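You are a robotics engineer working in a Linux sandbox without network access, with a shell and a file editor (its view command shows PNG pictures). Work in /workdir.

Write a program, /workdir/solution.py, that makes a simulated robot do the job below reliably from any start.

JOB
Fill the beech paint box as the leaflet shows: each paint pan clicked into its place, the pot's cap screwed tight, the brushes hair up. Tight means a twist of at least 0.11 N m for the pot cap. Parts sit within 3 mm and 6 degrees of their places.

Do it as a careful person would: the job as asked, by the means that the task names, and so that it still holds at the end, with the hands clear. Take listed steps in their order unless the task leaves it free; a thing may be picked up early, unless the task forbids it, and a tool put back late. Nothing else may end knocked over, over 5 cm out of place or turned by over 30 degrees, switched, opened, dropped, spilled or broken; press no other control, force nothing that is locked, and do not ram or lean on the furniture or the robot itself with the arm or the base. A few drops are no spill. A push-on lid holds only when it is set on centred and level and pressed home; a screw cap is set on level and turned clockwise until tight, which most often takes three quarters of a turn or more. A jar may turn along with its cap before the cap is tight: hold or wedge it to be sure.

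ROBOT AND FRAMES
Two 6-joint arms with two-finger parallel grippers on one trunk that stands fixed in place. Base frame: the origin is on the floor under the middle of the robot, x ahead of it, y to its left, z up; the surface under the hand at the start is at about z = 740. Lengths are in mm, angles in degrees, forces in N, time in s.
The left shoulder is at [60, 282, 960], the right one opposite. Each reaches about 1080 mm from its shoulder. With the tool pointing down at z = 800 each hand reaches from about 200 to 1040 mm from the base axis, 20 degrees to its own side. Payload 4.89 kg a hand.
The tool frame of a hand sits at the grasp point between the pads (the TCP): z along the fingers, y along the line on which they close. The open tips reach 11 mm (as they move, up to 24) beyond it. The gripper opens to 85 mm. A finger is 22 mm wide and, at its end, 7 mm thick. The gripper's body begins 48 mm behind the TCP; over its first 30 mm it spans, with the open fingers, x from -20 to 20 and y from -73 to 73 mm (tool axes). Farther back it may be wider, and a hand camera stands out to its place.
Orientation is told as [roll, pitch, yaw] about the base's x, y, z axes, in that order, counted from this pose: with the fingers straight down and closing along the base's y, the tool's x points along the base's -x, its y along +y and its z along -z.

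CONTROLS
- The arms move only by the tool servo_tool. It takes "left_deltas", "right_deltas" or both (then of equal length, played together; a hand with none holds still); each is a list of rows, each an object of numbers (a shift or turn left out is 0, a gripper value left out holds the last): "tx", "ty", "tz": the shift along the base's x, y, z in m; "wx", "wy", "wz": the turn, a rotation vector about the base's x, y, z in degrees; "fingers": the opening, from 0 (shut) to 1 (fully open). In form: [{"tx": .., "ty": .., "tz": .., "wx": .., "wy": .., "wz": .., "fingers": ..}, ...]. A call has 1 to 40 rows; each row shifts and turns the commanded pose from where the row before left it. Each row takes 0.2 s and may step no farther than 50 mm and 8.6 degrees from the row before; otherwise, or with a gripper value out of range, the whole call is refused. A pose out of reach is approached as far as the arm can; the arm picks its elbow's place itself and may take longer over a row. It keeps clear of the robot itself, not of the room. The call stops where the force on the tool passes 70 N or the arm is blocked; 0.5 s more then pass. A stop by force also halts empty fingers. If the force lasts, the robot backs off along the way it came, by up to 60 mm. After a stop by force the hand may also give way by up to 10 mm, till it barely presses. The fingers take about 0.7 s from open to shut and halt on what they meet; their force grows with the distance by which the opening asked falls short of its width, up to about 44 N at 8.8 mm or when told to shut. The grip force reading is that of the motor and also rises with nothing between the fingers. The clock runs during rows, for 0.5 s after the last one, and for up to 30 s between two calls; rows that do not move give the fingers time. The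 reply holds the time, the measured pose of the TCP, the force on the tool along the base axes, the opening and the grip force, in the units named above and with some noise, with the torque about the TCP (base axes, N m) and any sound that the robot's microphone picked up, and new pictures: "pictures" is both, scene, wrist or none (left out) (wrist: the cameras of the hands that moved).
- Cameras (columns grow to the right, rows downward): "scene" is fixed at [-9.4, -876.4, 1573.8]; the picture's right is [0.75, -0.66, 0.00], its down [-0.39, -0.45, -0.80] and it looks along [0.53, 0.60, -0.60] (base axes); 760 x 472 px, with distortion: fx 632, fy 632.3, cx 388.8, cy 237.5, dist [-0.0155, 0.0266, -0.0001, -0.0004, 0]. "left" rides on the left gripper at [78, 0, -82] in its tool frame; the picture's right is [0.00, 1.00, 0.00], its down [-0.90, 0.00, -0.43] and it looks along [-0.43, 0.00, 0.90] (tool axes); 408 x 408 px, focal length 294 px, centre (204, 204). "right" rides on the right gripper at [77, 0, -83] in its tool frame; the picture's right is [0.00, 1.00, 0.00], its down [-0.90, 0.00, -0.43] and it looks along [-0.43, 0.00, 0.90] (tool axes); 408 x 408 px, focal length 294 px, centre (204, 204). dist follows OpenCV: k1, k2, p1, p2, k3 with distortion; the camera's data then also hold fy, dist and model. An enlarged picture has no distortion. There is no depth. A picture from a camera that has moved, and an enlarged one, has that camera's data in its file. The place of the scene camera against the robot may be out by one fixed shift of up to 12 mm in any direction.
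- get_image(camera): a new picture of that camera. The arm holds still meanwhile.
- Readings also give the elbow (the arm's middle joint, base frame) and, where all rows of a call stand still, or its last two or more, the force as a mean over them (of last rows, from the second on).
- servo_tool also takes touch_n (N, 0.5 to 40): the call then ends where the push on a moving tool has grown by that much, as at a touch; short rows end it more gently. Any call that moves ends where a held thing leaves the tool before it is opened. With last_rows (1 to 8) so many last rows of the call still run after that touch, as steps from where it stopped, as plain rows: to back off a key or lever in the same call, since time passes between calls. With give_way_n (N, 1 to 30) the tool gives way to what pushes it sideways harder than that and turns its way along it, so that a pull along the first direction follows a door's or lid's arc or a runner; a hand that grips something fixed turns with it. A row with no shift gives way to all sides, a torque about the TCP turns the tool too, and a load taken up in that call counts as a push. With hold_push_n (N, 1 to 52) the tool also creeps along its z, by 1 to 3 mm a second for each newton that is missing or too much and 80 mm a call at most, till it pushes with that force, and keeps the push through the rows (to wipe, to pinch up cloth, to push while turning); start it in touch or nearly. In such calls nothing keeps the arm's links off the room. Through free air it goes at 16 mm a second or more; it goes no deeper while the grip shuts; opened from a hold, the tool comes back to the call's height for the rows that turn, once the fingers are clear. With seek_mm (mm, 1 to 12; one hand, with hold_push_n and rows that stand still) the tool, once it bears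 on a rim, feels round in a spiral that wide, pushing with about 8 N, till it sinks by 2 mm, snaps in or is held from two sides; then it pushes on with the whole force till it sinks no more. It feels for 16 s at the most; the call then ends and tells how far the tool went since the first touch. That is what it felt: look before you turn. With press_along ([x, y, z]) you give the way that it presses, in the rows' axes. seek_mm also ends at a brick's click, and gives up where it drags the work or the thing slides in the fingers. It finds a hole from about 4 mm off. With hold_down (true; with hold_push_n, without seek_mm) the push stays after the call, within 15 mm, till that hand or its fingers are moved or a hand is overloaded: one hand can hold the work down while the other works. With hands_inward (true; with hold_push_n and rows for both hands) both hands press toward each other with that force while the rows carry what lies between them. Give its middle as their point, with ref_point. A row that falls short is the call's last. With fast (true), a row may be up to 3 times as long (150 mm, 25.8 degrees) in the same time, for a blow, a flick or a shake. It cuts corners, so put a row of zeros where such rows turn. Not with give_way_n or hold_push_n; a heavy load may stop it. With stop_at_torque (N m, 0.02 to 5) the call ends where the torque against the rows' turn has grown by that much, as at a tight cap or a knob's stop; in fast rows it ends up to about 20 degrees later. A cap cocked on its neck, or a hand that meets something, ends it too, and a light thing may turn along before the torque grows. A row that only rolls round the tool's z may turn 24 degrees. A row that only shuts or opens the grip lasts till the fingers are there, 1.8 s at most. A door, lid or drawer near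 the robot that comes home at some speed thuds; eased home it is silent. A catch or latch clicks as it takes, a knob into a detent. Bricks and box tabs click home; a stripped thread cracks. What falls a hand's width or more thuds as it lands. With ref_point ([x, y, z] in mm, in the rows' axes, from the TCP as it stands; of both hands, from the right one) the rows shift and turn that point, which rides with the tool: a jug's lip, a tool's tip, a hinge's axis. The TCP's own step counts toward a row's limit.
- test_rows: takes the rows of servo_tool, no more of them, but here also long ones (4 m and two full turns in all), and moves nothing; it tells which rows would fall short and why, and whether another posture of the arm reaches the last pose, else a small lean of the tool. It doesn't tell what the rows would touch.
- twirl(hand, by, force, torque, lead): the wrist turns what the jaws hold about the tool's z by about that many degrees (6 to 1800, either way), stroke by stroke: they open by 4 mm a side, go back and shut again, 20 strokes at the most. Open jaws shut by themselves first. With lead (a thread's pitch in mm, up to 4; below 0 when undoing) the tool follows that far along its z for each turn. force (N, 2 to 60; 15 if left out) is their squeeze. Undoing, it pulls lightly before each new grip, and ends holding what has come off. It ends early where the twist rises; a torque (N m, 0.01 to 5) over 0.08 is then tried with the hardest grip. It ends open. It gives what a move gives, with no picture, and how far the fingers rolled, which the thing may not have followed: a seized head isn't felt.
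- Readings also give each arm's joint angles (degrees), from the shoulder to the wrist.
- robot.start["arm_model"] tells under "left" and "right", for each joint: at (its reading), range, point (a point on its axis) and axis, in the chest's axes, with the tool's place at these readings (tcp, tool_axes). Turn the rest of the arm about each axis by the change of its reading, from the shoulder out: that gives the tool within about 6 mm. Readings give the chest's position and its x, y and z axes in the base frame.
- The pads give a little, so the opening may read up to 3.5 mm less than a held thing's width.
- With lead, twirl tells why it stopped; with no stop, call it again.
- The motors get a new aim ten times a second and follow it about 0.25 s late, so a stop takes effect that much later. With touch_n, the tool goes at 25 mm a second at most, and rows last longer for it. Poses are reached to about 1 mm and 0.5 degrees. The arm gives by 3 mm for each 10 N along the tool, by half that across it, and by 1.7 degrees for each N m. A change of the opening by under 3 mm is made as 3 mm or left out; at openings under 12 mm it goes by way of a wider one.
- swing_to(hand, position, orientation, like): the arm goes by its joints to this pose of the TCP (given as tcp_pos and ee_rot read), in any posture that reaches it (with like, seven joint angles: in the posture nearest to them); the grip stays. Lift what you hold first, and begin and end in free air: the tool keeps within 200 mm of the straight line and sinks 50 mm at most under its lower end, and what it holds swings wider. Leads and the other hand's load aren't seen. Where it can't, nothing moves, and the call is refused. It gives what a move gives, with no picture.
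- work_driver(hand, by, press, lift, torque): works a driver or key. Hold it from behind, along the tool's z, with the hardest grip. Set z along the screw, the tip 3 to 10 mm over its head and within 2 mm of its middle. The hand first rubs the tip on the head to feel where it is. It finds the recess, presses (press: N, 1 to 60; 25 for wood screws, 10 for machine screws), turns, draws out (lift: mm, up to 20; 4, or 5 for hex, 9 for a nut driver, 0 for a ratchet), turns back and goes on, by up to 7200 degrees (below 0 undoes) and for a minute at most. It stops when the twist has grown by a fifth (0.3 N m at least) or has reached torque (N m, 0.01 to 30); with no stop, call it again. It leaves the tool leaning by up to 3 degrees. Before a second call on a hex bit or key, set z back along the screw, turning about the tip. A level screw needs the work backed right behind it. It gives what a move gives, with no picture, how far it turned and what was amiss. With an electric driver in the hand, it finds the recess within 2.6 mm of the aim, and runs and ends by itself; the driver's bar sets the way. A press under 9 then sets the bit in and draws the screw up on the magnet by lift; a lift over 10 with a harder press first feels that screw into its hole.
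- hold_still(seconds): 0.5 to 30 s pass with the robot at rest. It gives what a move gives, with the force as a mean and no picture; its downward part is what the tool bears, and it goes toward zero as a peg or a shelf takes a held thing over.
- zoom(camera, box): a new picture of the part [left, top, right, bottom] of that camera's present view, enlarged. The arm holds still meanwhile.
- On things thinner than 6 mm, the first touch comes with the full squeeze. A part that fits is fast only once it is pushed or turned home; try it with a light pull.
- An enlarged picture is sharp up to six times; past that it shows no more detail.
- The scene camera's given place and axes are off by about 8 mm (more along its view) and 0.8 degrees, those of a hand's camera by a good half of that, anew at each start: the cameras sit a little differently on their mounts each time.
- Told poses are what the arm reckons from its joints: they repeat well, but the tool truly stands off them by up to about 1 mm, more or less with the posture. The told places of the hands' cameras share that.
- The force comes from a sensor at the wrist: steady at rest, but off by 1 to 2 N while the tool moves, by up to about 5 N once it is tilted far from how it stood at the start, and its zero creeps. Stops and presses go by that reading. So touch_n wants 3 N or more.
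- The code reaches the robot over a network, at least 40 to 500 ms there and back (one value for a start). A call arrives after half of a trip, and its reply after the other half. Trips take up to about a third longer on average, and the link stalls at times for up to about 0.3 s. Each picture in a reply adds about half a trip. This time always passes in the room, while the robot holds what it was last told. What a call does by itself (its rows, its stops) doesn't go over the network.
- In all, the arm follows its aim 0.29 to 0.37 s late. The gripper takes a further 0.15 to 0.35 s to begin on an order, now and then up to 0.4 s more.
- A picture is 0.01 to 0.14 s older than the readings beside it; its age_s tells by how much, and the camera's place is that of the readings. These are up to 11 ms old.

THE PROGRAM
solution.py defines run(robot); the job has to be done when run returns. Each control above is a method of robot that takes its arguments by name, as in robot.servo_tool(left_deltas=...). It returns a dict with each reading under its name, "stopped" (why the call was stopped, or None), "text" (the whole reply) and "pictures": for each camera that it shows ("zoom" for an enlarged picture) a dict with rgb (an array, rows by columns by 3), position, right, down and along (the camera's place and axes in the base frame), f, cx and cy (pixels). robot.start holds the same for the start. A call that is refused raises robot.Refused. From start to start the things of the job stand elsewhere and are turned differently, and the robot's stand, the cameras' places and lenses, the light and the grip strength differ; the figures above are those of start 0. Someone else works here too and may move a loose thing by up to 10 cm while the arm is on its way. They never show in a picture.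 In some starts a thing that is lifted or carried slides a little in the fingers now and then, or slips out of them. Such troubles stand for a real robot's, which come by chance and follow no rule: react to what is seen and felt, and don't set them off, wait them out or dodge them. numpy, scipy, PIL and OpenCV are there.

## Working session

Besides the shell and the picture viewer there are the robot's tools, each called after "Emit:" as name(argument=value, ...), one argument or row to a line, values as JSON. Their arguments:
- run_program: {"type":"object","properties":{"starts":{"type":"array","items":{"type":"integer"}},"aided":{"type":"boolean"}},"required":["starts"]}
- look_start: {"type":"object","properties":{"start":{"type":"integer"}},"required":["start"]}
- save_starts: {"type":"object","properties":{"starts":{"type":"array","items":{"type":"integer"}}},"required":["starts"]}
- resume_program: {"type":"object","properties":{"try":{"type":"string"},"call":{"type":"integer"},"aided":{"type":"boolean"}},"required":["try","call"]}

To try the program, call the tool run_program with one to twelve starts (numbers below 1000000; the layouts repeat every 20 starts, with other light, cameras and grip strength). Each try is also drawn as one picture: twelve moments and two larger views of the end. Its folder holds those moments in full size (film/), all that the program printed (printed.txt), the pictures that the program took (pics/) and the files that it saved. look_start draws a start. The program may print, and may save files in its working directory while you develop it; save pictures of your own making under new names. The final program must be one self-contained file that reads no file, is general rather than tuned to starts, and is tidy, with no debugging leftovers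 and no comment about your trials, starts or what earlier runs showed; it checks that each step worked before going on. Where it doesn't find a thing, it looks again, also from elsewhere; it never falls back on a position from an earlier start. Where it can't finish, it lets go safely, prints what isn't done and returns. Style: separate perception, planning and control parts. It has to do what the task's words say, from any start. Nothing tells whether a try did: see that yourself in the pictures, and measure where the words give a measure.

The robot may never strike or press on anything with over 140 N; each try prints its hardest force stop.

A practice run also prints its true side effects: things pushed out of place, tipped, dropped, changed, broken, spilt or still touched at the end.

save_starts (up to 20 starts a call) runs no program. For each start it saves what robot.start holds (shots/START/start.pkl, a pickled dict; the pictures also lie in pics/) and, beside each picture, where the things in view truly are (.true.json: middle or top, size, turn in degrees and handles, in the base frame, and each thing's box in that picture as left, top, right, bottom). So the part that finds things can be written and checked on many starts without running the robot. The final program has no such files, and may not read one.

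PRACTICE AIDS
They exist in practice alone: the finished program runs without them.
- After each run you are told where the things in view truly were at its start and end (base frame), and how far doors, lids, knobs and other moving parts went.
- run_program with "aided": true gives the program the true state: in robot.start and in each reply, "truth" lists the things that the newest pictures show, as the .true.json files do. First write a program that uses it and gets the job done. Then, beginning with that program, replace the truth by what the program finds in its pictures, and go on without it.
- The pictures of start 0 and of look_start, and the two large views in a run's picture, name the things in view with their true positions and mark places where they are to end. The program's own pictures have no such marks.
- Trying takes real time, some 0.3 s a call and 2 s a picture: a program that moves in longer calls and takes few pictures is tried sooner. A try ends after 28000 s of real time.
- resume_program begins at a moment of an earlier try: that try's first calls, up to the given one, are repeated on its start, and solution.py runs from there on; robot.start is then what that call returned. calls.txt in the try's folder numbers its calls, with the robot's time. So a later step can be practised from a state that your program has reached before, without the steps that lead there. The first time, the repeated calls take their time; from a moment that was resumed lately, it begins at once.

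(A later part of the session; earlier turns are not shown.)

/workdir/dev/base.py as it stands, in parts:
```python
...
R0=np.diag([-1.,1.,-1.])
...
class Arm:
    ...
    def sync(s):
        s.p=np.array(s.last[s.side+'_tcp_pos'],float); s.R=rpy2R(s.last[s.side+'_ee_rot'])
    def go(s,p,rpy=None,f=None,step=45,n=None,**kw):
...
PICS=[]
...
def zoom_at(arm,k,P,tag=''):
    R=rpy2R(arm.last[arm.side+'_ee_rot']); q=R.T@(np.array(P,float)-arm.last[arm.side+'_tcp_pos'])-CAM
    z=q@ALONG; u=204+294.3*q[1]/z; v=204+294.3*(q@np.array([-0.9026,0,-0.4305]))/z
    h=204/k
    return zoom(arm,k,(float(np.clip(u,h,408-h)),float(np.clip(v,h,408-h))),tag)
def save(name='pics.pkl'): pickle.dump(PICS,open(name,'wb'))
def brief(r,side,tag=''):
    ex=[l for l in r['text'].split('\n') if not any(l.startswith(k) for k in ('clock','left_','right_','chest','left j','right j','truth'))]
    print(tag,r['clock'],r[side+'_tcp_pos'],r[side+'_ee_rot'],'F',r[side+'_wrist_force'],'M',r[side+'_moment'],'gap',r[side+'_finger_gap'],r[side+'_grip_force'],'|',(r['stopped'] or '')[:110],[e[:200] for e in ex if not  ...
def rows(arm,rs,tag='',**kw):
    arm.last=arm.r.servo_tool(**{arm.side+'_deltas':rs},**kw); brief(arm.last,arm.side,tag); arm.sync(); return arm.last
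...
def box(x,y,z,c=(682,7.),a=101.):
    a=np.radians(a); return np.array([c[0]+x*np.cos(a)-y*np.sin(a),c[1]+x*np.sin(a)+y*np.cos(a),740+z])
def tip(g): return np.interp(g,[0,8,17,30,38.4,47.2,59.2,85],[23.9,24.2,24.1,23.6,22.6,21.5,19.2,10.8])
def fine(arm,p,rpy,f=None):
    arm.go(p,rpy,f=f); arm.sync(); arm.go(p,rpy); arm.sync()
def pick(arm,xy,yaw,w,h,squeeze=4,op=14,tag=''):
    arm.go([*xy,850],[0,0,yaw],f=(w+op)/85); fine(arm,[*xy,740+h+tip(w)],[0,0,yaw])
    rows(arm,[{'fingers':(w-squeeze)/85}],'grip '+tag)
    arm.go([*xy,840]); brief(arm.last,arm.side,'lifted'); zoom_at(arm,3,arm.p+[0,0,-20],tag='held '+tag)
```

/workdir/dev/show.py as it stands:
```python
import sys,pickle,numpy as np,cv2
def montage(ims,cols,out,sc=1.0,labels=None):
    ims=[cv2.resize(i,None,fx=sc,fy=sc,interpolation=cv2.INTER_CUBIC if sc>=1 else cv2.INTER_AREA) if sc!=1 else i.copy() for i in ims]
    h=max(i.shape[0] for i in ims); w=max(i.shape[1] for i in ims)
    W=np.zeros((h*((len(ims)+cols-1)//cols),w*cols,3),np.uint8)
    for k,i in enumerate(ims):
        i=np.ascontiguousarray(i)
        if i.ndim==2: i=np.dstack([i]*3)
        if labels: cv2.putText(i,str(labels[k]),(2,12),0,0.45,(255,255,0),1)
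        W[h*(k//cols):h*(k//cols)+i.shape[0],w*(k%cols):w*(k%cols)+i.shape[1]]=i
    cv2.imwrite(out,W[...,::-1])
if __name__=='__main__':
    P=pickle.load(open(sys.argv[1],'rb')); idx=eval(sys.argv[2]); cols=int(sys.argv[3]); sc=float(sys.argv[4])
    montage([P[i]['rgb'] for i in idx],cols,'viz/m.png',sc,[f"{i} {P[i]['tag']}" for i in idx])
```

View /workdir/runs/005_start0/film.png

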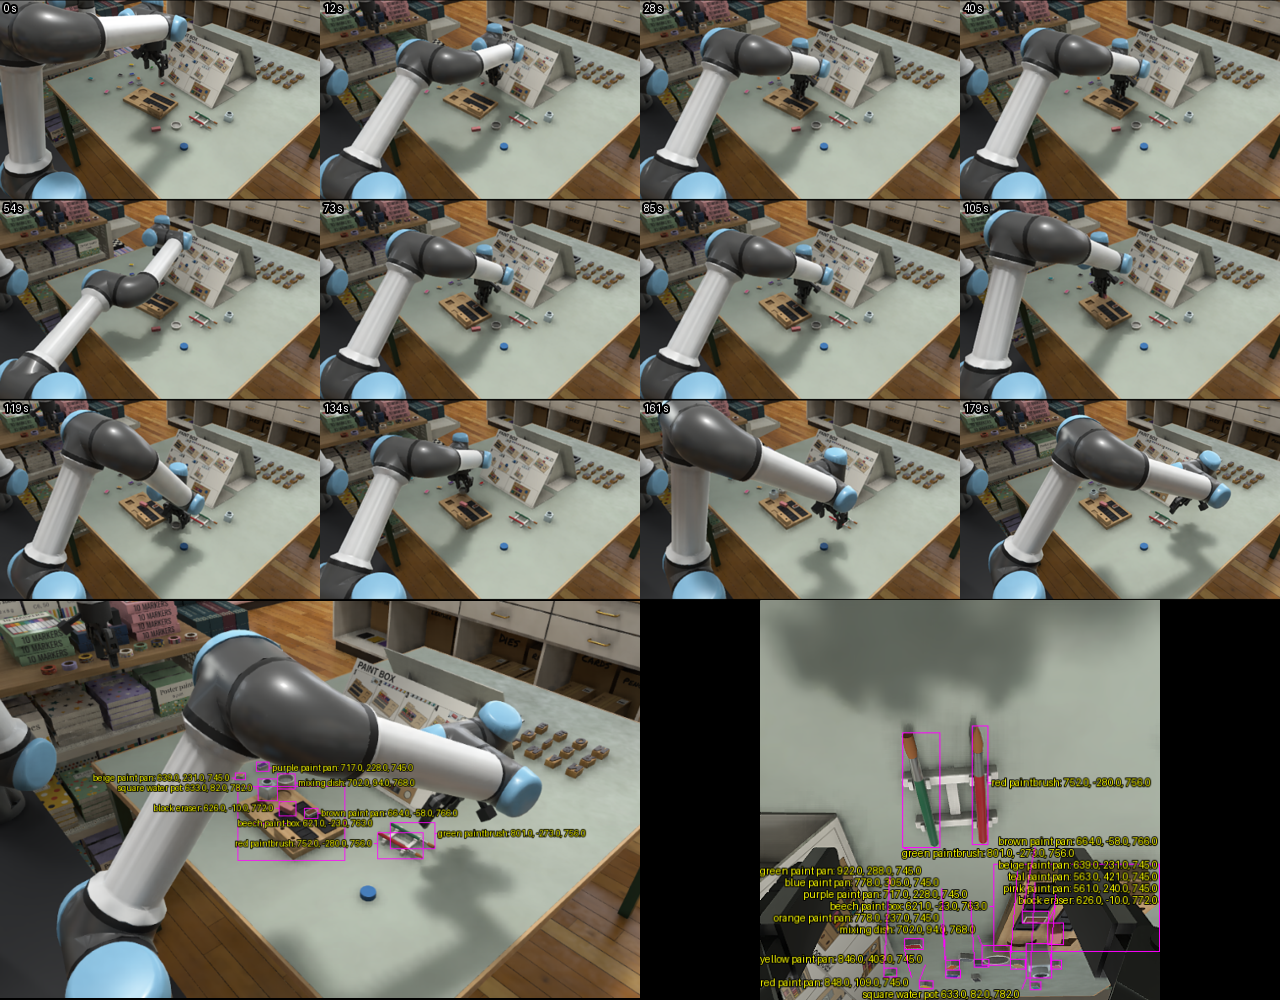

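```bash
cd /workdir; cat > dev/p0_geometry.py <<'EOF'
"""Fill the beech paint box as its leaflet shows.

The file has four parts: geometry (frames, solids, the known shapes of the things),
perception (pictures to poses), planning (poses to safe arm motions) and control
(the robot calls, and the job itself).  Lengths are in mm and angles in degrees.
"""
from dataclasses import dataclass, field
from itertools import product

import cv2
import numpy as np
from scipy.ndimage import map_coordinates
from scipy.optimize import linear_sum_assignment
from scipy.spatial.transform import Rotation

# ======================================================================================
# Geometry
# ======================================================================================

X, Y, Z = np.eye(3)
FINGERS_DOWN = np.diag([-1.0, 1.0, -1.0])


def rot(vector):
    """The rotation matrix of a rotation vector in degrees."""
    return cv2.Rodrigues(np.radians(np.asarray(vector, float)))[0]


def rotvec(matrix):
    """The rotation vector, in degrees, of a rotation matrix."""
    return Rotation.from_matrix(matrix[:3, :3]).as_rotvec(degrees=True)


def frame(position=(0, 0, 0), rotation=np.eye(3)):
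    pose = np.eye(4)
    pose[:3, :3], pose[:3, 3] = rotation, position
    return pose


def level(position, yaw=0.0):
    return frame(position, rot(Z * yaw))


def turned(vector):
    return frame(rotation=rot(vector))


def shifted(pose, by):
    """The pose moved along the base's axes."""
    return frame(by) @ pose


def inverse(pose):
    return frame(-pose[:3, :3].T @ pose[:3, 3], pose[:3, :3].T)


def apply(pose, points):
    return np.asarray(points, float) @ pose[:3, :3].T + pose[:3, 3]


def unit(vectors):
    return vectors / (np.linalg.norm(vectors, axis=-1, keepdims=True) + 1e-12)


def yaw_of(pose):
    return np.degrees(np.arctan2(pose[1, 0], pose[0, 0]))


def angle_between(a, b):
    return np.degrees(np.arccos(np.clip(unit(a) @ unit(b), -1, 1)))


def apart(a, b):
    """The level distance between two poses."""
    return np.linalg.norm(a[:2, 3] - b[:2, 3])
EOF
cat > dev/kin.py <<'EOF'
class Kinematics:
    """One arm's joints, from the model that the robot tells."""

    def __init__(self, start, side):
        model = start["arm_model"][side]
        chest = frame(start["chest position"], np.array(start["chest axes"]).T)
        self.live = np.array([np.any(axis) for axis in model["axis"]])
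        self.zero = np.array(model["at"])[self.live]
        self.low, self.high = np.array(model["range"])[self.live].T
        self.points = apply(chest, model["point"])[self.live]
        self.axes = unit(np.array(model["axis"])[self.live] @ chest[:3, :3].T)
        tool_axes = Rotation.from_matrix(np.array(model["tool_axes"]).T).as_matrix()
        self.tool = chest @ frame(model["tcp"], tool_axes)

    def forward(self, joints):
        """The tool's pose, and a point on each joint's axis with its direction."""
        turn, shift = np.eye(3), np.zeros(3)
        points, axes = np.empty((6, 3)), np.empty((6, 3))
        for i, angle in enumerate(joints - self.zero):
            points[i], axes[i] = turn @ self.points[i] + shift, turn @ self.axes[i]
            turn = turn @ rot(self.axes[i] * angle)
            shift = points[i] - turn @ self.points[i]
        return frame(shift, turn) @ self.tool, points, axes

    def follow(self, pose, joints):
        """The joint angles for a pose, carried on from nearby ones; None if out of reach."""
        joints = joints.copy()
        for _ in range(40):
            tool, points, axes = self.forward(joints)
            error = np.r_[(pose[:3, 3] - tool[:3, 3]) / 300,
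                          np.radians(rotvec(pose[:3, :3] @ tool[:3, :3].T))]
            if np.abs(error).max() < 5e-4:
                return joints
            jacobian = np.r_[np.cross(axes, tool[:3, 3] - points).T / 300, axes.T]
            step = np.degrees(np.linalg.solve(jacobian.T @ jacobian + 1e-5 * np.eye(6),
                                              jacobian.T @ error))
            joints += step * min(1.0, 25 / np.abs(step).max())
            joints[2] = max(joints[2], self.low[2])
        return None

    def solve(self, pose):
        """The joint angles for a pose in the arm's usual posture; None if out of reach."""
        joints = self.zero.copy()
        tool = self.forward(joints)[0]
        heading = rotvec(self.roll_between(tool, pose))[2]
        joints[5] += heading * np.sign(self.axes[5] @ self.tool[:3, 2])
        joints = self.follow(pose, joints)
        if joints is None:
            return None
        joints[5] = (joints[5] + 180) % 360 - 180
        return joints

    @staticmethod
    def roll_between(a, b):
        """The part of the turn from pose a to pose b that is a roll about the tool's z."""
        local = a[:3, :3].T @ b[:3, :3]
        roll = np.arctan2(local[1, 0] - local[0, 1], local[0, 0] + local[1, 1])
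        return rot(Z * np.degrees(roll))

    def slack(self, joints):
        """How many degrees the joints stay from their ends and from a straight wrist."""
        if joints is None:
            return -np.inf
        ends = np.minimum(joints - self.low, self.high - joints)
        return min(ends.min(), joints[4] - 12, 168 - joints[4])
EOF
cat > dev/t2.py <<'EOF'
exec(open('dev/p0_geometry.py').read()+open('dev/kin.py').read())
import pickle,time
st=pickle.load(open('shots/0/start.pkl','rb'))
K=Kinematics(st,'right')
def tp(p,rpy): return frame(p,Rotation.from_euler('xyz',rpy,degrees=True).as_matrix()@FINGERS_DOWN)
t=time.time()
print(K.solve(tp([699.4, -60.5, 1049.9],[0.1, -29.8, -0.1])), K.solve(tp([700.0, 0.3, 900.2],[-0.3, 25.1, 0.0])), K.solve(tp([849,102,768],[0,0,100])),K.solve(tp([837,89,773],[0,0,100])),time.time()-t)
for y in range(-180,180,45): print(y,K.solve(tp([680,10,953],[0,10,y])).round(0))
for run in('003','005'):
  P=pickle.load(open(f'runs/{run}_start0/pics.pkl','rb'))
  for p in P[::5]:
    T=tp(p['tcp'],p['rot']); print(apply(inverse(T),p['position']).round(1),(T[:3,:3].T@p['along']).round(4))
EOF
python3 dev/t2.py
```

```text
[ 22.43954854  22.44987448  88.43056233 138.79858204 100.89479753
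  19.7968361 ] [20.55578837 58.07227004 35.59297564 69.89276186 81.7223755  18.73882467] None None 0.01571202278137207
-180 [  26.   35.   76.  119.   94. -154.]
-135 [ 23.  34.  77. 120.  86. 159.]
-90 [ 21.  35.  73. 112.  81. 112.]
-45 [22. 39. 64. 99. 81. 66.]
0 [23. 43. 56. 90. 86. 23.]
45 [ 26.  44.  54.  89.  93. -19.]
90 [ 27.  42.  59.  97.  99. -62.]
135 [  28.   38.   69.  109.  100. -108.]
[ 77.1  -0.9 -83.4] [-0.4297  0.0023  0.903 ]
[ 77.   -0.8 -83.3] [-0.4302  0.0024  0.9027]
[ 77.3  -0.1 -82.9] [-0.4326 -0.0024  0.9016]
[ 76.9   0.7 -82.6] [-0.4296 -0.0021  0.9029]
[ 76.9   0.7 -82.6] [-0.4296 -0.0021  0.9029]
[ 76.8  -0.  -82.6] [-4.321e-01 -7.000e-04  9.017e-01]
[ 76.8   1.  -82.7] [-0.4289 -0.0025  0.9033]
[ 76.9   0.4 -83. ] [-0.4291 -0.0012  0.9033]
[ 76.7   0.4 -82.4] [-4.289e-01 -4.000e-04  9.033e-01]
[ 77.   -0.3 -82.7] [-4.320e-01 -3.000e-04  9.019e-01]
[ 76.3  -1.  -82.1] [-0.4293  0.0019  0.9032]
[ 76.7  -0.3 -82.9] [-4.317e-01  8.000e-04  9.021e-01]
[ 77.4  -0.5 -83. ] [-4.322e-01  4.000e-04  9.018e-01]
[ 76.4  -0.2 -82.8] [-0.4305  0.0013  0.9025]
[ 76.7  -0.7 -83.3] [-0.4307  0.0015  0.9025]
[ 76.6  -0.6 -82.4] [-0.4301  0.0013  0.9027]
[ 77.2  -0.2 -83.2] [-0.4319 -0.001   0.902 ]
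```

```bash
cd /workdir; cat > dev/t3.py <<'EOF'
exec(open('dev/p0_geometry.py').read())
import pickle
from scipy.optimize import least_squares
P=pickle.load(open('runs/003_start0/pics.pkl','rb'))[:35]
g,V=pickle.load(open('dev/boxfit.pkl','rb'))
def tp(p,rpy): return frame(p,Rotation.from_euler('xyz',rpy,degrees=True).as_matrix()@FINGERS_DOWN)
def camT(p): return frame(p['position'],Rotation.from_matrix(np.array([p['right'],p['down'],p['along']]).T).as_matrix())
def d6(x): return frame(x[:3],rot(x[3:6]))
B=level([682,7,740],101)
M0=inverse(tp(P[3]['tcp'],P[3]['rot']))@camT(P[3])
for p in P[:14]: print(p['position'],p['along'],p['tcp'],p['rot'])
for mode in('cam','tcp'):
    def he(y):
        r=[]
        for v in range(5):
            p=P[v*7+3]; A=inverse(B)@camT(p)@d6(V[v]); A[:3,3]*=y[12]
            T=camT(p) if mode=='cam' else tp(p['tcp'],p['rot'])@M0
            E=inverse(A)@inverse(B@d6(y[6:12]))@T@d6(y[:6])
            r+=list(apply(E,[0,0,300])-[0,0,300])+list(rotvec(E)*2)
        return np.array(r)
    s=least_squares(he,np.r_[np.zeros(12),1]); print(mode,s.x.round(3)); print(s.fun.reshape(-1,6).round(2))
EOF
python3 dev/t3.py
```

```text
[ 679.5    5.6 1057.6] [ 0.0124  0.0047 -0.9999] [713.9, 13.0, 949.6] [0.0, 24.7, 10.7]
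[ 679.5    5.7 1057.6] [ 0.013   0.0049 -0.9999] [713.9, 13.0, 949.6] [0.0, 24.7, 10.7]
[ 679.5    5.7 1057.6] [ 0.013   0.0049 -0.9999] [713.9, 13.0, 949.6] [0.0, 24.7, 10.7]
[ 679.5    5.7 1057.5] [ 0.0129  0.0049 -0.9999] [713.9, 13.0, 949.6] [0.0, 24.7, 10.7]
[ 679.5    5.7 1057.5] [ 0.0129  0.0049 -0.9999] [713.9, 13.0, 949.6] [0.0, 24.7, 10.7]
[ 679.5    5.7 1057.5] [ 0.0129  0.0049 -0.9999] [713.9, 13.0, 949.6] [0.0, 24.7, 10.7]
[ 679.5    5.7 1057.5] [ 0.0129  0.0049 -0.9999] [713.9, 13.0, 949.6] [0.0, 24.7, 10.7]
[ 696.2  -71.6 1048.5] [-0.0464  0.2638 -0.9635] [684.6, -11.0, 953.3] [-0.1, 10.1, 100.8]
[ 696.1  -71.5 1048.6] [-0.0462  0.2638 -0.9635] [684.6, -11.0, 953.3] [-0.1, 10.1, 100.8]
[ 696.1  -71.5 1048.5] [-0.0463  0.2638 -0.9635] [684.6, -11.0, 953.3] [-0.1, 10.1, 100.8]
[ 696.1  -71.5 1048.5] [-0.0463  0.2638 -0.9635] [684.6, -11.0, 953.3] [-0.1, 10.1, 100.8]
[ 696.1  -71.5 1048.5] [-0.0462  0.2638 -0.9635] [684.6, -11.0, 953.3] [-0.1, 10.1, 100.8]
[ 696.1  -71.5 1048.5] [-0.0463  0.2638 -0.9635] [684.6, -11.0, 953.3] [-0.1, 10.1, 100.8]
[ 696.1  -71.5 1048.5] [-0.0463  0.2638 -0.9635] [684.6, -11.0, 953.3] [-0.1, 10.1, 100.8]
cam [ 1.543  3.962  3.474  0.426  0.937 -0.518  1.391 -0.727 -1.281  0.017
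 -0.246  0.284  1.005]
[[-0.06  0.08 -0.07 -0.03 -0.02  0.11]
 [ 0.15 -0.1  -0.15  0.01  0.01  0.04]
 [-0.09 -0.03  0.13  0.05 -0.08 -0.01]
 [-0.03  0.1   0.09 -0.    0.05 -0.04]
 [ 0.03 -0.05 -0.   -0.02  0.04 -0.09]]
tcp [ 2.478  3.946  3.962  0.428  0.76  -0.328  1.297 -0.406 -2.245  0.078
 -0.116  0.075  1.008]
[[ 0.02  0.36  0.37 -0.15 -0.11  0.07]
 [ 0.6  -0.2   0.09  0.06  0.18  0.1 ]
 [-0.18  0.18 -0.2   0.15 -0.05 -0.11]
 [-0.29 -0.21 -0.14 -0.09 -0.03  0.16]
 [-0.15 -0.12 -0.13  0.02 -0.   -0.22]]
```

```bash
cd /workdir; cat >> dev/base.py <<'EOF'
def goR(arm,p,R,f=None,**kw):
    return arm.go(p,Rot.from_matrix(R@R0).as_euler('xyz',degrees=True),f=f,**kw)
def fineR(arm,p,R,f=None):
    goR(arm,p,R,f); arm.sync(); goR(arm,p,R); arm.sync()
def toolR(z,x):
    z=np.array(z,float);x=np.array(x,float); z/=np.linalg.norm(z); x=x-z*(x@z); x/=np.linalg.norm(x); return np.array([x,np.cross(z,x),z]).T
EOF
cat dev/base.py > solution.py; cat >> solution.py <<'EOF'
def run(robot):
  try:
    R=Arm(robot,'right'); L=Arm(robot,'left')
    # gripper from the side
    R.go([520,-60,830],[0,0,90]); L.go([520,200,900],[-60,0,0]); L.go([520,170,860],[0,-60,-90])
    for f in (1,.45,.12):
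        R.go(R.p,f=f,n=6); zoom_at(L,1.5,R.p+[0,0,60],tag=f'side{f}'); PICS[-1]['other']=(R.last['right_tcp_pos'],R.last['right_ee_rot'])
    R.go(R.p,[0,0,0]); zoom_at(L,1.3,R.p+[-30,0,60],tag='side'); PICS[-1]['other']=(R.last['right_tcp_pos'],R.last['right_ee_rot'])
    L.go([520,300,950],[0,0,0]); L.go([450,520,1050])
    pick(R,(884,-345),15,36,16,tag='pot'); w,h=36,16; bx,by=83,34.5
    R.go(box(bx,by,110),[0,0,11]); fine(R,box(bx,by,23+h+tip(w)),[0,0,11]); 
    rows(R,[{'tz':-0.002}]*12,'touch',touch_n=4)
    rows(R,[{'fingers':(w+8)/85}],'open')
    R.go(R.p+[0,0,70]);  zoom_at(R,4,box(bx,by,45),tag='pot in')
    R.go([592,-335,850],[0,0,0],f=.65); R.go([592,-335,815]); zoom_at(R,3,[592,-335,750],tag='cap')
    pick(R,(592,-335),0,35,4,squeeze=5,op=20,tag='cap')
    R.go(box(bx,by,130),[0,0,11]); R.go(box(bx,by,130),[0,0,100]); R.go(box(bx,by,130),[0,0,170]); fine(R,box(bx,by,52+4+23+5),[0,0,170]); zoom_at(R,2.5,R.p+[0,0,-25],tag='above')
    rows(R,[{'tz':-0.001}]*20,'touch',touch_n=4)
    for i in range(13):
        rows(R,[{'wz':-12}]*2,f'turn{i}',hold_push_n=5,stop_at_torque=0.15)
        if R.last['stopped']: break
    for i in range(2):
        R.last=robot.twirl(hand='right',by=720,force=20,torque=0.16,lead=3); brief(R.last,'right','twirl'); R.sync()
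    R.go(R.p+[0,0,60]); zoom_at(R,4,box(bx,by,55),tag='capped')
    R.go([700,-200,900],[0,0,0])
    b=np.array([np.sin(np.radians(5.7)),-np.cos(np.radians(5.7)),0]); up=np.array([0,0,1.])
    for c,Ln,hx in (([752,-280,756],131,-103.16),([801,-273,756],128,-60.16)):
        g=np.array(c)+b*(50-Ln/2)
        z=(-b-up)/2**.5; Rt=toolR(z,up)
        goR(R,g-z*16+up*120,Rt,f=22/85); goR(R,g-z*16+up*40,Rt); zoom_at(R,2,g,tag='pre')
        fineR(R,g-z*16,Rt); zoom_at(R,2,g,tag='at'); rows(R,[{'fingers':0}],'grip brush')
        goR(R,g-z*16+up*110,Rt);  zoom_at(R,2,R.p+z*16-b*25,tag='held')
        hd=np.array([np.cos(np.radians(11)),np.sin(np.radians(11)),0])
        z2=(hd-up)/2**.5; R2=toolR(z2,-up)
        R.go(R.p,[0,0,90]); R.go(box(hx,59.64,160),[0,0,30])
        fineR(R,box(hx,59.64,46+50+5)-z2*16,R2); zoom_at(R,2,box(hx,59.64,56),tag='above')
        rows(R,[{'tz':-0.002}]*20,'insert',touch_n=4); zoom_at(R,2,box(hx,59.64,56),tag='in')
        rows(R,[{'fingers':22/85}],'open')
        R.go(R.p-z2*40);  zoom_at(R,1.2,box(hx,59.64,76),tag='out'); R.go(R.p+[0,0,120]); R.go(R.p,[0,0,30]); R.go([700,-200,950],[0,0,90])
  finally: save()
EOF
```

```text
(no output)
```

Emit:
run_program(
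  starts=[0],
  aided=true,
)

```text
start 0: the program ran to its end; ended at 223 s after 104 calls; force stops 0; side effects: none; picture: runs/006_start0/film.png
truly, at the start (base frame, mm): beech paint box middle [682.0, 7.0, 763.0], turned 101.0 degrees; red paintbrush middle [752.0, -280.0, 756.0], turned -176.0 degrees; green paintbrush middle [801.0, -273.0, 756.0], turned 8.0 degrees; mixing dish middle [656.0, -218.0, 748.0], turned -136.0 degrees; square water pot middle [884.0, -345.0, 762.0], turned 105.0 degrees; block eraser middle [572.0, -172.0, 748.0], turned 151.0 degrees; yellow paint pan middle [846.0, 403.0, 745.0], turned 40.0 degrees; orange paint pan middle [778.0, 237.0, 745.0], turned 154.0 degrees; red paint pan middle [849.0, 102.0, 745.0], turned 100.0 degrees; pink paint pan middle [561.0, 240.0, 745.0], turned 120.0 degrees; purple paint pan middle [717.0, 228.0, 745.0], turned -91.0 degrees; blue paint pan middle [778.0, 305.0, 745.0], turned -109.0 degrees; teal paint pan middle [563.0, 421.0, 745.0], turned -152.0 degrees; green paint pan middle [922.0, 288.0, 745.0], turned 117.0 degrees; beige paint pan middle [639.0, 231.0, 745.0], turned 33.0 degrees; brown paint pan middle [816.0, -19.0, 745.0], turned -4.0 degrees
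truly, at the end (base frame, mm): beech paint box middle [684.0, 7.0, 763.0], turned 100.0 degrees; red paintbrush middle [704.0, -69.0, 778.0], turned -81.0 degrees; green paintbrush middle [798.0, -267.0, 748.0], turned -69.0 degrees; mixing dish middle [656.0, -218.0, 748.0], turned -136.0 degrees; square water pot middle [634.0, 87.0, 775.0], turned 100.0 degrees; block eraser middle [572.0, -172.0, 748.0], turned 151.0 degrees; yellow paint pan middle [846.0, 403.0, 745.0], turned 40.0 degrees; orange paint pan middle [778.0, 237.0, 745.0], turned 154.0 degrees; red paint pan middle [849.0, 102.0, 745.0], turned 100.0 degrees; pink paint pan middle [561.0, 240.0, 745.0], turned 120.0 degrees; purple paint pan middle [717.0, 228.0, 745.0], turned -91.0 degrees; blue paint pan middle [778.0, 305.0, 745.0], turned -109.0 degrees; teal paint pan middle [563.0, 421.0, 745.0], turned -152.0 degrees; green paint pan middle [922.0, 288.0, 745.0], turned 117.0 degrees; beige paint pan middle [639.0, 231.0, 745.0], turned 33.0 degrees; brown paint pan middle [816.0, -19.0, 745.0], turned -4.0 degrees
 87.4 [631.5, 81.9, 822.1] [0.5, 0.0, 74.0] F [-3.2, 0.0, 6.1] M [0.01, 0.14, 0.06] gap 34.4 17.1 |  [] {}
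turn4 88.9 [630.9, 81.5, 823.0] [0.2, 0.1, 50.1] F [-3.9, -0.9, 6.5] M [0.05, 0.18, 0.07] gap 34.4 17.2 |  [] {}
turn5 90.4 [631.3, 81.4, 823.3] [0.3, 0.0, 26.0] F [-3.4, 0.7, 5.5] M [0.01, 0.11, 0.06] gap 34.4 17.5 |  [] {}
turn6 92.0 [632.2, 82.7, 823.3] [0.2, 0.1, 2.2] F [-2.2, 2.1, 4.1] M [0.12, -0.04, 0.05] gap 34.4 17.6 |  [] {}
turn7 93.5 [632.5, 82.9, 823.5] [0.2, -0.1, -21.8] F [-1.9, 2.0, 5.2] M [0.16, 0.0, 0.05] gap 34.4 17.4 |  [] {}
turn8 95.0 [632.3, 83.0, 824.9] [0.3, 0.2, -45.7] F [-1.9, 3.5, 7.0] M [0.13, -0.05, 0.06] gap 34.4 17.0 |  [] {}
turn9 96.7 [632.8, 83.7, 825.9] [0.6, 0.2, -70.0] F [-0.5, 3.6, 7.3] M [0.18, -0.1, 0.06] gap 34.4 16.8 |  [] {}
turn10 98.3 [633.1, 82.8, 826.9] [0.5, 0.1, -93.8] F [0.0, 2.5, 6.7] M [0.09, -0.11, 0.05] gap 34.4 17.5 |  [] {}
turn11 99.9 [632.4, 81.9, 823.8] [0.0, -0.1, -118.0] F [-0.3, -0.2, 0.2] M [0.02, -0.04, 0.01] gap 34.4 17.5 |  [] {}
turn12 101.3 [632.3, 83.3, 822.1] [-0.2, 0.2, -141.8] F [-0.9, 2.1, 4.0] M [0.12, -0.04, 0.03] gap 34.4 17.4 |  [] {}
twirl 134.4 [630.2, 86.3, 823.8] [-0.6, -0.1, 57.8] F [-0.1, -0.1, 1.0] M [0.04, -0.01, 0.01] gap 0.0 34.0 | the grip shut on nothing ['fingers rolled: 160.0', 'strokes: 2'] {'fingers rolled': 160.0, 'strokes': 2}
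twirl 137.0 [630.2, 86.3, 823.8] [-0.6, -0.1, 57.8] F [-0.3, 0.0, 1.1] M [0.03, -0.02, 0.01] gap 0.0 34.7 | the jaws are shut, and hold nothing ['fingers rolled: 0.0', 'strokes: 0'] {'fingers rolled': 0.0, 'strokes': 0}
grip brush 152.6 [751.5, -276.0, 767.2] [0.2, 44.8, -84.5] F [0.5, -0.4, 0.9] M [-0.07, 0.04, 0.05] gap 8.3 43.9 |  [] {}
insert 169.4 [631.9, -107.0, 848.2] [-0.1, -45.0, 10.8] F [0.2, 0.0, 0.7] M [-0.02, -0.01, -0.02] gap 8.3 43.6 | stopped in row 5 (right hand): the force on the tool changed by as much as was asked; the commanded pose now l [] {}
open 172.0 [631.8, -107.1, 848.2] [-0.1, -45.0, 10.8] F [0.0, 0.1, 0.0] M [-0.02, 0.03, -0.03] gap 22.1 0.1 |  [] {}
grip brush 193.5 [801.1, -270.4, 767.6] [0.3, 45.1, -84.1] F [0.5, 0.0, 0.7] M [-0.07, 0.04, 0.03] gap 8.3 44.2 |  [] {}
STOP stopped in row 15 (right hand): the held thing left the tool; the commanded pose is now the measured one
insert 211.7 [624.1, -65.1, 812.2] [0.0, -44.9, 11.4] F [0.6, -0.2, -0.1] M [0.01, 0.08, 0.02] gap 0.0 34.0 |  [] {}
open 214.0 [624.1, -65.1, 812.3] [0.0, -45.0, 11.4] F [0.4, -0.1, 0.1] M [-0.01, 0.08, 0.01] gap 22.1 0.0 |  [] {}
```

```bash
cd /workdir; cut -c1-430 runs/006_start0/printed.txt;  python3 dev/show.py runs/006_start0/pics.pkl "range(len(P))" 5 1
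```

```text
grip pot 38.4 [884.6, -344.9, 779.8] [-0.2, 0.2, 14.9] F [-0.4, -0.3, 2.9] M [0.07, -0.04, 0.02] gap 36.0 16.8 |  [] {}
lifted 39.9 [882.8, -345.0, 839.2] [-0.2, 0.3, 14.9] F [0.1, 0.0, -0.7] M [0.0, 0.01, -0.01] gap 36.0 16.4 |  [] {}
touch 48.6 [632.1, 81.7, 799.8] [-0.1, -0.1, 11.1] F [-0.5, 0.1, 1.0] M [-0.03, -0.1, 0.01] gap 36.0 16.6 | stopped in row 4 (right hand): the force on the tool changed by as much as was asked; the commanded pose now l [] {}
open 50.3 [632.1, 81.7, 799.8] [-0.1, -0.1, 11.1] F [-0.5, -0.1, 0.4] M [0.0, -0.09, 0.01] gap 44.0 0.1 |  [] {}
grip cap 64.5 [591.6, -334.6, 766.5] [0.0, -0.1, -0.3] F [-0.5, -0.1, 0.4] M [0.02, -0.08, 0.01] gap 34.4 16.9 |  [] {}
lifted 66.0 [591.5, -335.7, 840.5] [0.0, 0.0, -0.3] F [0.0, 0.0, -0.2] M [-0.01, 0.0, 0.01] gap 34.4 17.6 |  [] {}
touch 81.3 [632.6, 82.0, 823.7] [-0.1, 0.0, 170.0] F [-0.1, -0.1, 1.4] M [-0.01, -0.05, 0.0] gap 34.4 16.8 | stopped in row 5 (right hand): the force on the tool changed by as much as was asked; the commanded pose now l [] {}
turn0 82.8 [632.4, 83.0, 823.6] [-0.1, -0.2, 146.4] F [-1.3, 1.3, 4.2] M [0.11, -0.07, 0.04] gap 34.4 17.3 |  [] {}
turn1 84.4 [631.7, 83.6, 823.4] [-0.1, -0.4, 122.1] F [-1.6, 3.1, 5.4] M [0.11, -0.04, 0.06] gap 34.4 17.7 |  [] {}
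turn2 85.8 [632.5, 82.6, 822.6] [0.1, -0.3, 98.0] F [-1.3, 2.5, 4.3] M [0.1, -0.06, 0.03] gap 34.4 17.4 |  [] {}
turn3 87.4 [631.5, 81.9, 822.1] [0.5, 0.0, 74.0] F [-3.2, 0.0, 6.1] M [0.01, 0.14, 0.06] gap 34.4 17.1 |  [] {}
turn4 88.9 [630.9, 81.5, 823.0] [0.2, 0.1, 50.1] F [-3.9, -0.9, 6.5] M [0.05, 0.18, 0.07] gap 34.4 17.2 |  [] {}
turn5 90.4 [631.3, 81.4, 823.3] [0.3, 0.0, 26.0] F [-3.4, 0.7, 5.5] M [0.01, 0.11, 0.06] gap 34.4 17.5 |  [] {}
turn6 92.0 [632.2, 82.7, 823.3] [0.2, 0.1, 2.2] F [-2.2, 2.1, 4.1] M [0.12, -0.04, 0.05] gap 34.4 17.6 |  [] {}
turn7 93.5 [632.5, 82.9, 823.5] [0.2, -0.1, -21.8] F [-1.9, 2.0, 5.2] M [0.16, 0.0, 0.05] gap 34.4 17.4 |  [] {}
turn8 95.0 [632.3, 83.0, 824.9] [0.3, 0.2, -45.7] F [-1.9, 3.5, 7.0] M [0.13, -0.05, 0.06] gap 34.4 17.0 |  [] {}
turn9 96.7 [632.8, 83.7, 825.9] [0.6, 0.2, -70.0] F [-0.5, 3.6, 7.3] M [0.18, -0.1, 0.06] gap 34.4 16.8 |  [] {}
turn10 98.3 [633.1, 82.8, 826.9] [0.5, 0.1, -93.8] F [0.0, 2.5, 6.7] M [0.09, -0.11, 0.05] gap 34.4 17.5 |  [] {}
turn11 99.9 [632.4, 81.9, 823.8] [0.0, -0.1, -118.0] F [-0.3, -0.2, 0.2] M [0.02, -0.04, 0.01] gap 34.4 17.5 |  [] {}
turn12 101.3 [632.3, 83.3, 822.1] [-0.2, 0.2, -141.8] F [-0.9, 2.1, 4.0] M [0.12, -0.04, 0.03] gap 34.4 17.4 |  [] {}
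twirl 134.4 [630.2, 86.3, 823.8] [-0.6, -0.1, 57.8] F [-0.1, -0.1, 1.0] M [0.04, -0.01, 0.01] gap 0.0 34.0 | the grip shut on nothing ['fingers rolled: 160.0', 'strokes: 2'] {'fingers rolled': 160.0, 'strokes': 2}
twirl 137.0 [630.2, 86.3, 823.8] [-0.6, -0.1, 57.8] F [-0.3, 0.0, 1.1] M [0.03, -0.02, 0.01] gap 0.0 34.7 | the jaws are shut, and hold nothing ['fingers rolled: 0.0', 'strokes: 0'] {'fingers rolled': 0.0, 'strokes': 0}
grip brush 152.6 [751.5, -276.0, 767.2] [0.2, 44.8, -84.5] F [0.5, -0.4, 0.9] M [-0.07, 0.04, 0.05] gap 8.3 43.9 |  [] {}
insert 169.4 [631.9, -107.0, 848.2] [-0.1, -45.0, 10.8] F [0.2, 0.0, 0.7] M [-0.02, -0.01, -0.02] gap 8.3 43.6 | stopped in row 5 (right hand): the force on the tool changed by as much as was asked; the commanded pose now l [] {}
open 172.0 [631.8, -107.1, 848.2] [-0.1, -45.0, 10.8] F [0.0, 0.1, 0.0] M [-0.02, 0.03, -0.03] gap 22.1 0.1 |  [] {}
grip brush 193.5 [801.1, -270.4, 767.6] [0.3, 45.1, -84.1] F [0.5, 0.0, 0.7] M [-0.07, 0.04, 0.03] gap 8.3 44.2 |  [] {}
STOP stopped in row 15 (right hand): the held thing left the tool; the commanded pose is now the measured one
insert 211.7 [624.1, -65.1, 812.2] [0.0, -44.9, 11.4] F [0.6, -0.2, -0.1] M [0.01, 0.08, 0.02] gap 0.0 34.0 |  [] {}
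open 214.0 [624.1, -65.1, 812.3] [0.0, -45.0, 11.4] F [0.4, -0.1, 0.1] M [-0.01, 0.08, 0.01] gap 22.1 0.0 |  [] {}
```

View /workdir/viz/m.png

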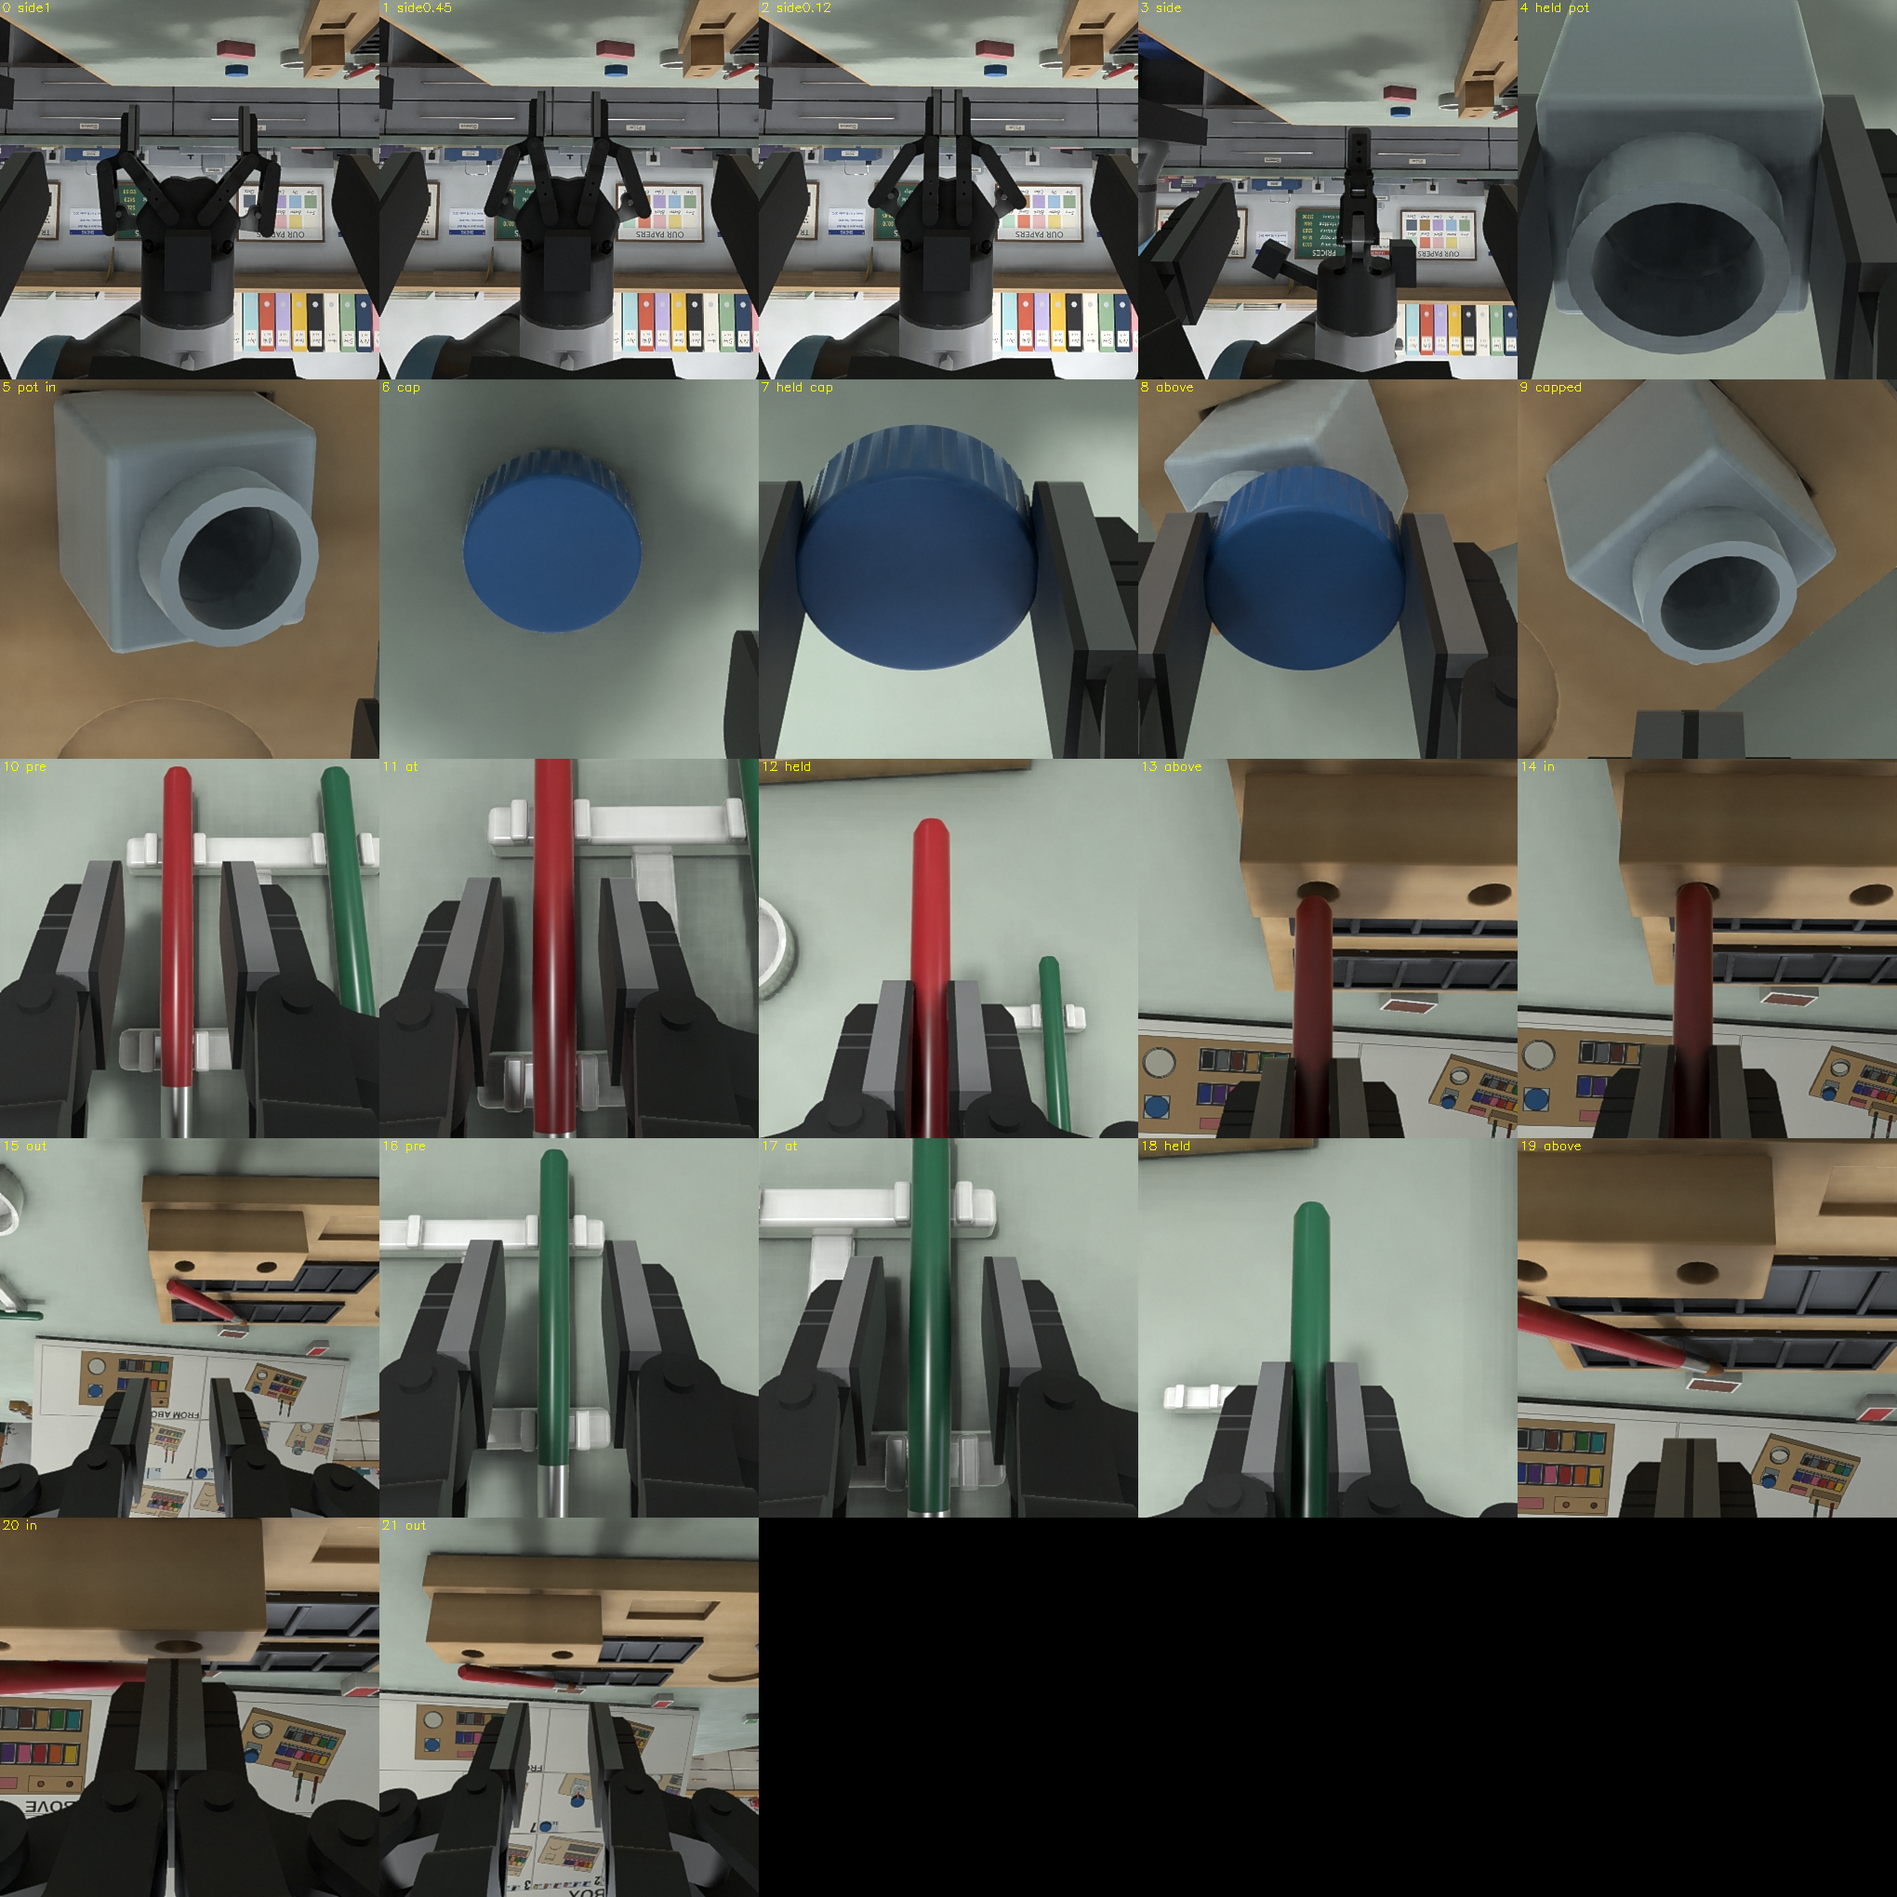

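```bash
cd /workdir; cat > dev/t4.py <<'EOF'
exec(open('dev/p0_geometry.py').read())
import pickle,sys; sys.path.insert(0,'dev')
from show import montage
P=pickle.load(open('runs/006_start0/pics.pkl','rb'))
def tp(p,rpy): return frame(p,Rotation.from_euler('xyz',rpy,degrees=True).as_matrix()@FINGERS_DOWN)
ims=[]
for i in range(4):
    p=P[i]; T=tp(*p['other']); s=3
    A,B=np.meshgrid(np.arange(-120,120,1/s),np.arange(-180,40,1/s))
    L=np.stack([0*A,A,B] if i<3 else [A,0*A,B],-1)
    d=apply(T,L)-p['position']; z=d@p['along']; u=p['cx']+p['f']*(d@p['right'])/z-.5; v=p['cy']+p['f']*(d@p['down'])/z-.5
    im=cv2.remap(p['rgb'],u.astype('f4'),v.astype('f4'),cv2.INTER_CUBIC); im=(255*(im/255.)**.6).astype('u1')
    for a in range(-120,120,20):
        im[:,(a+120)*s,0]=200; cv2.putText(im,str(a),((a+120)*s+2,12),0,.4,(255,0,0))
    for b in range(-180,40,20):
        im[(b+180)*s,:,0]=200; cv2.putText(im,str(b),(2,(b+180)*s-2),0,.4,(255,0,0))
    ims.append(im)
montage(ims,2,'viz/m.png')
EOF
python3 dev/t4.py
```

```text
(no output)
```

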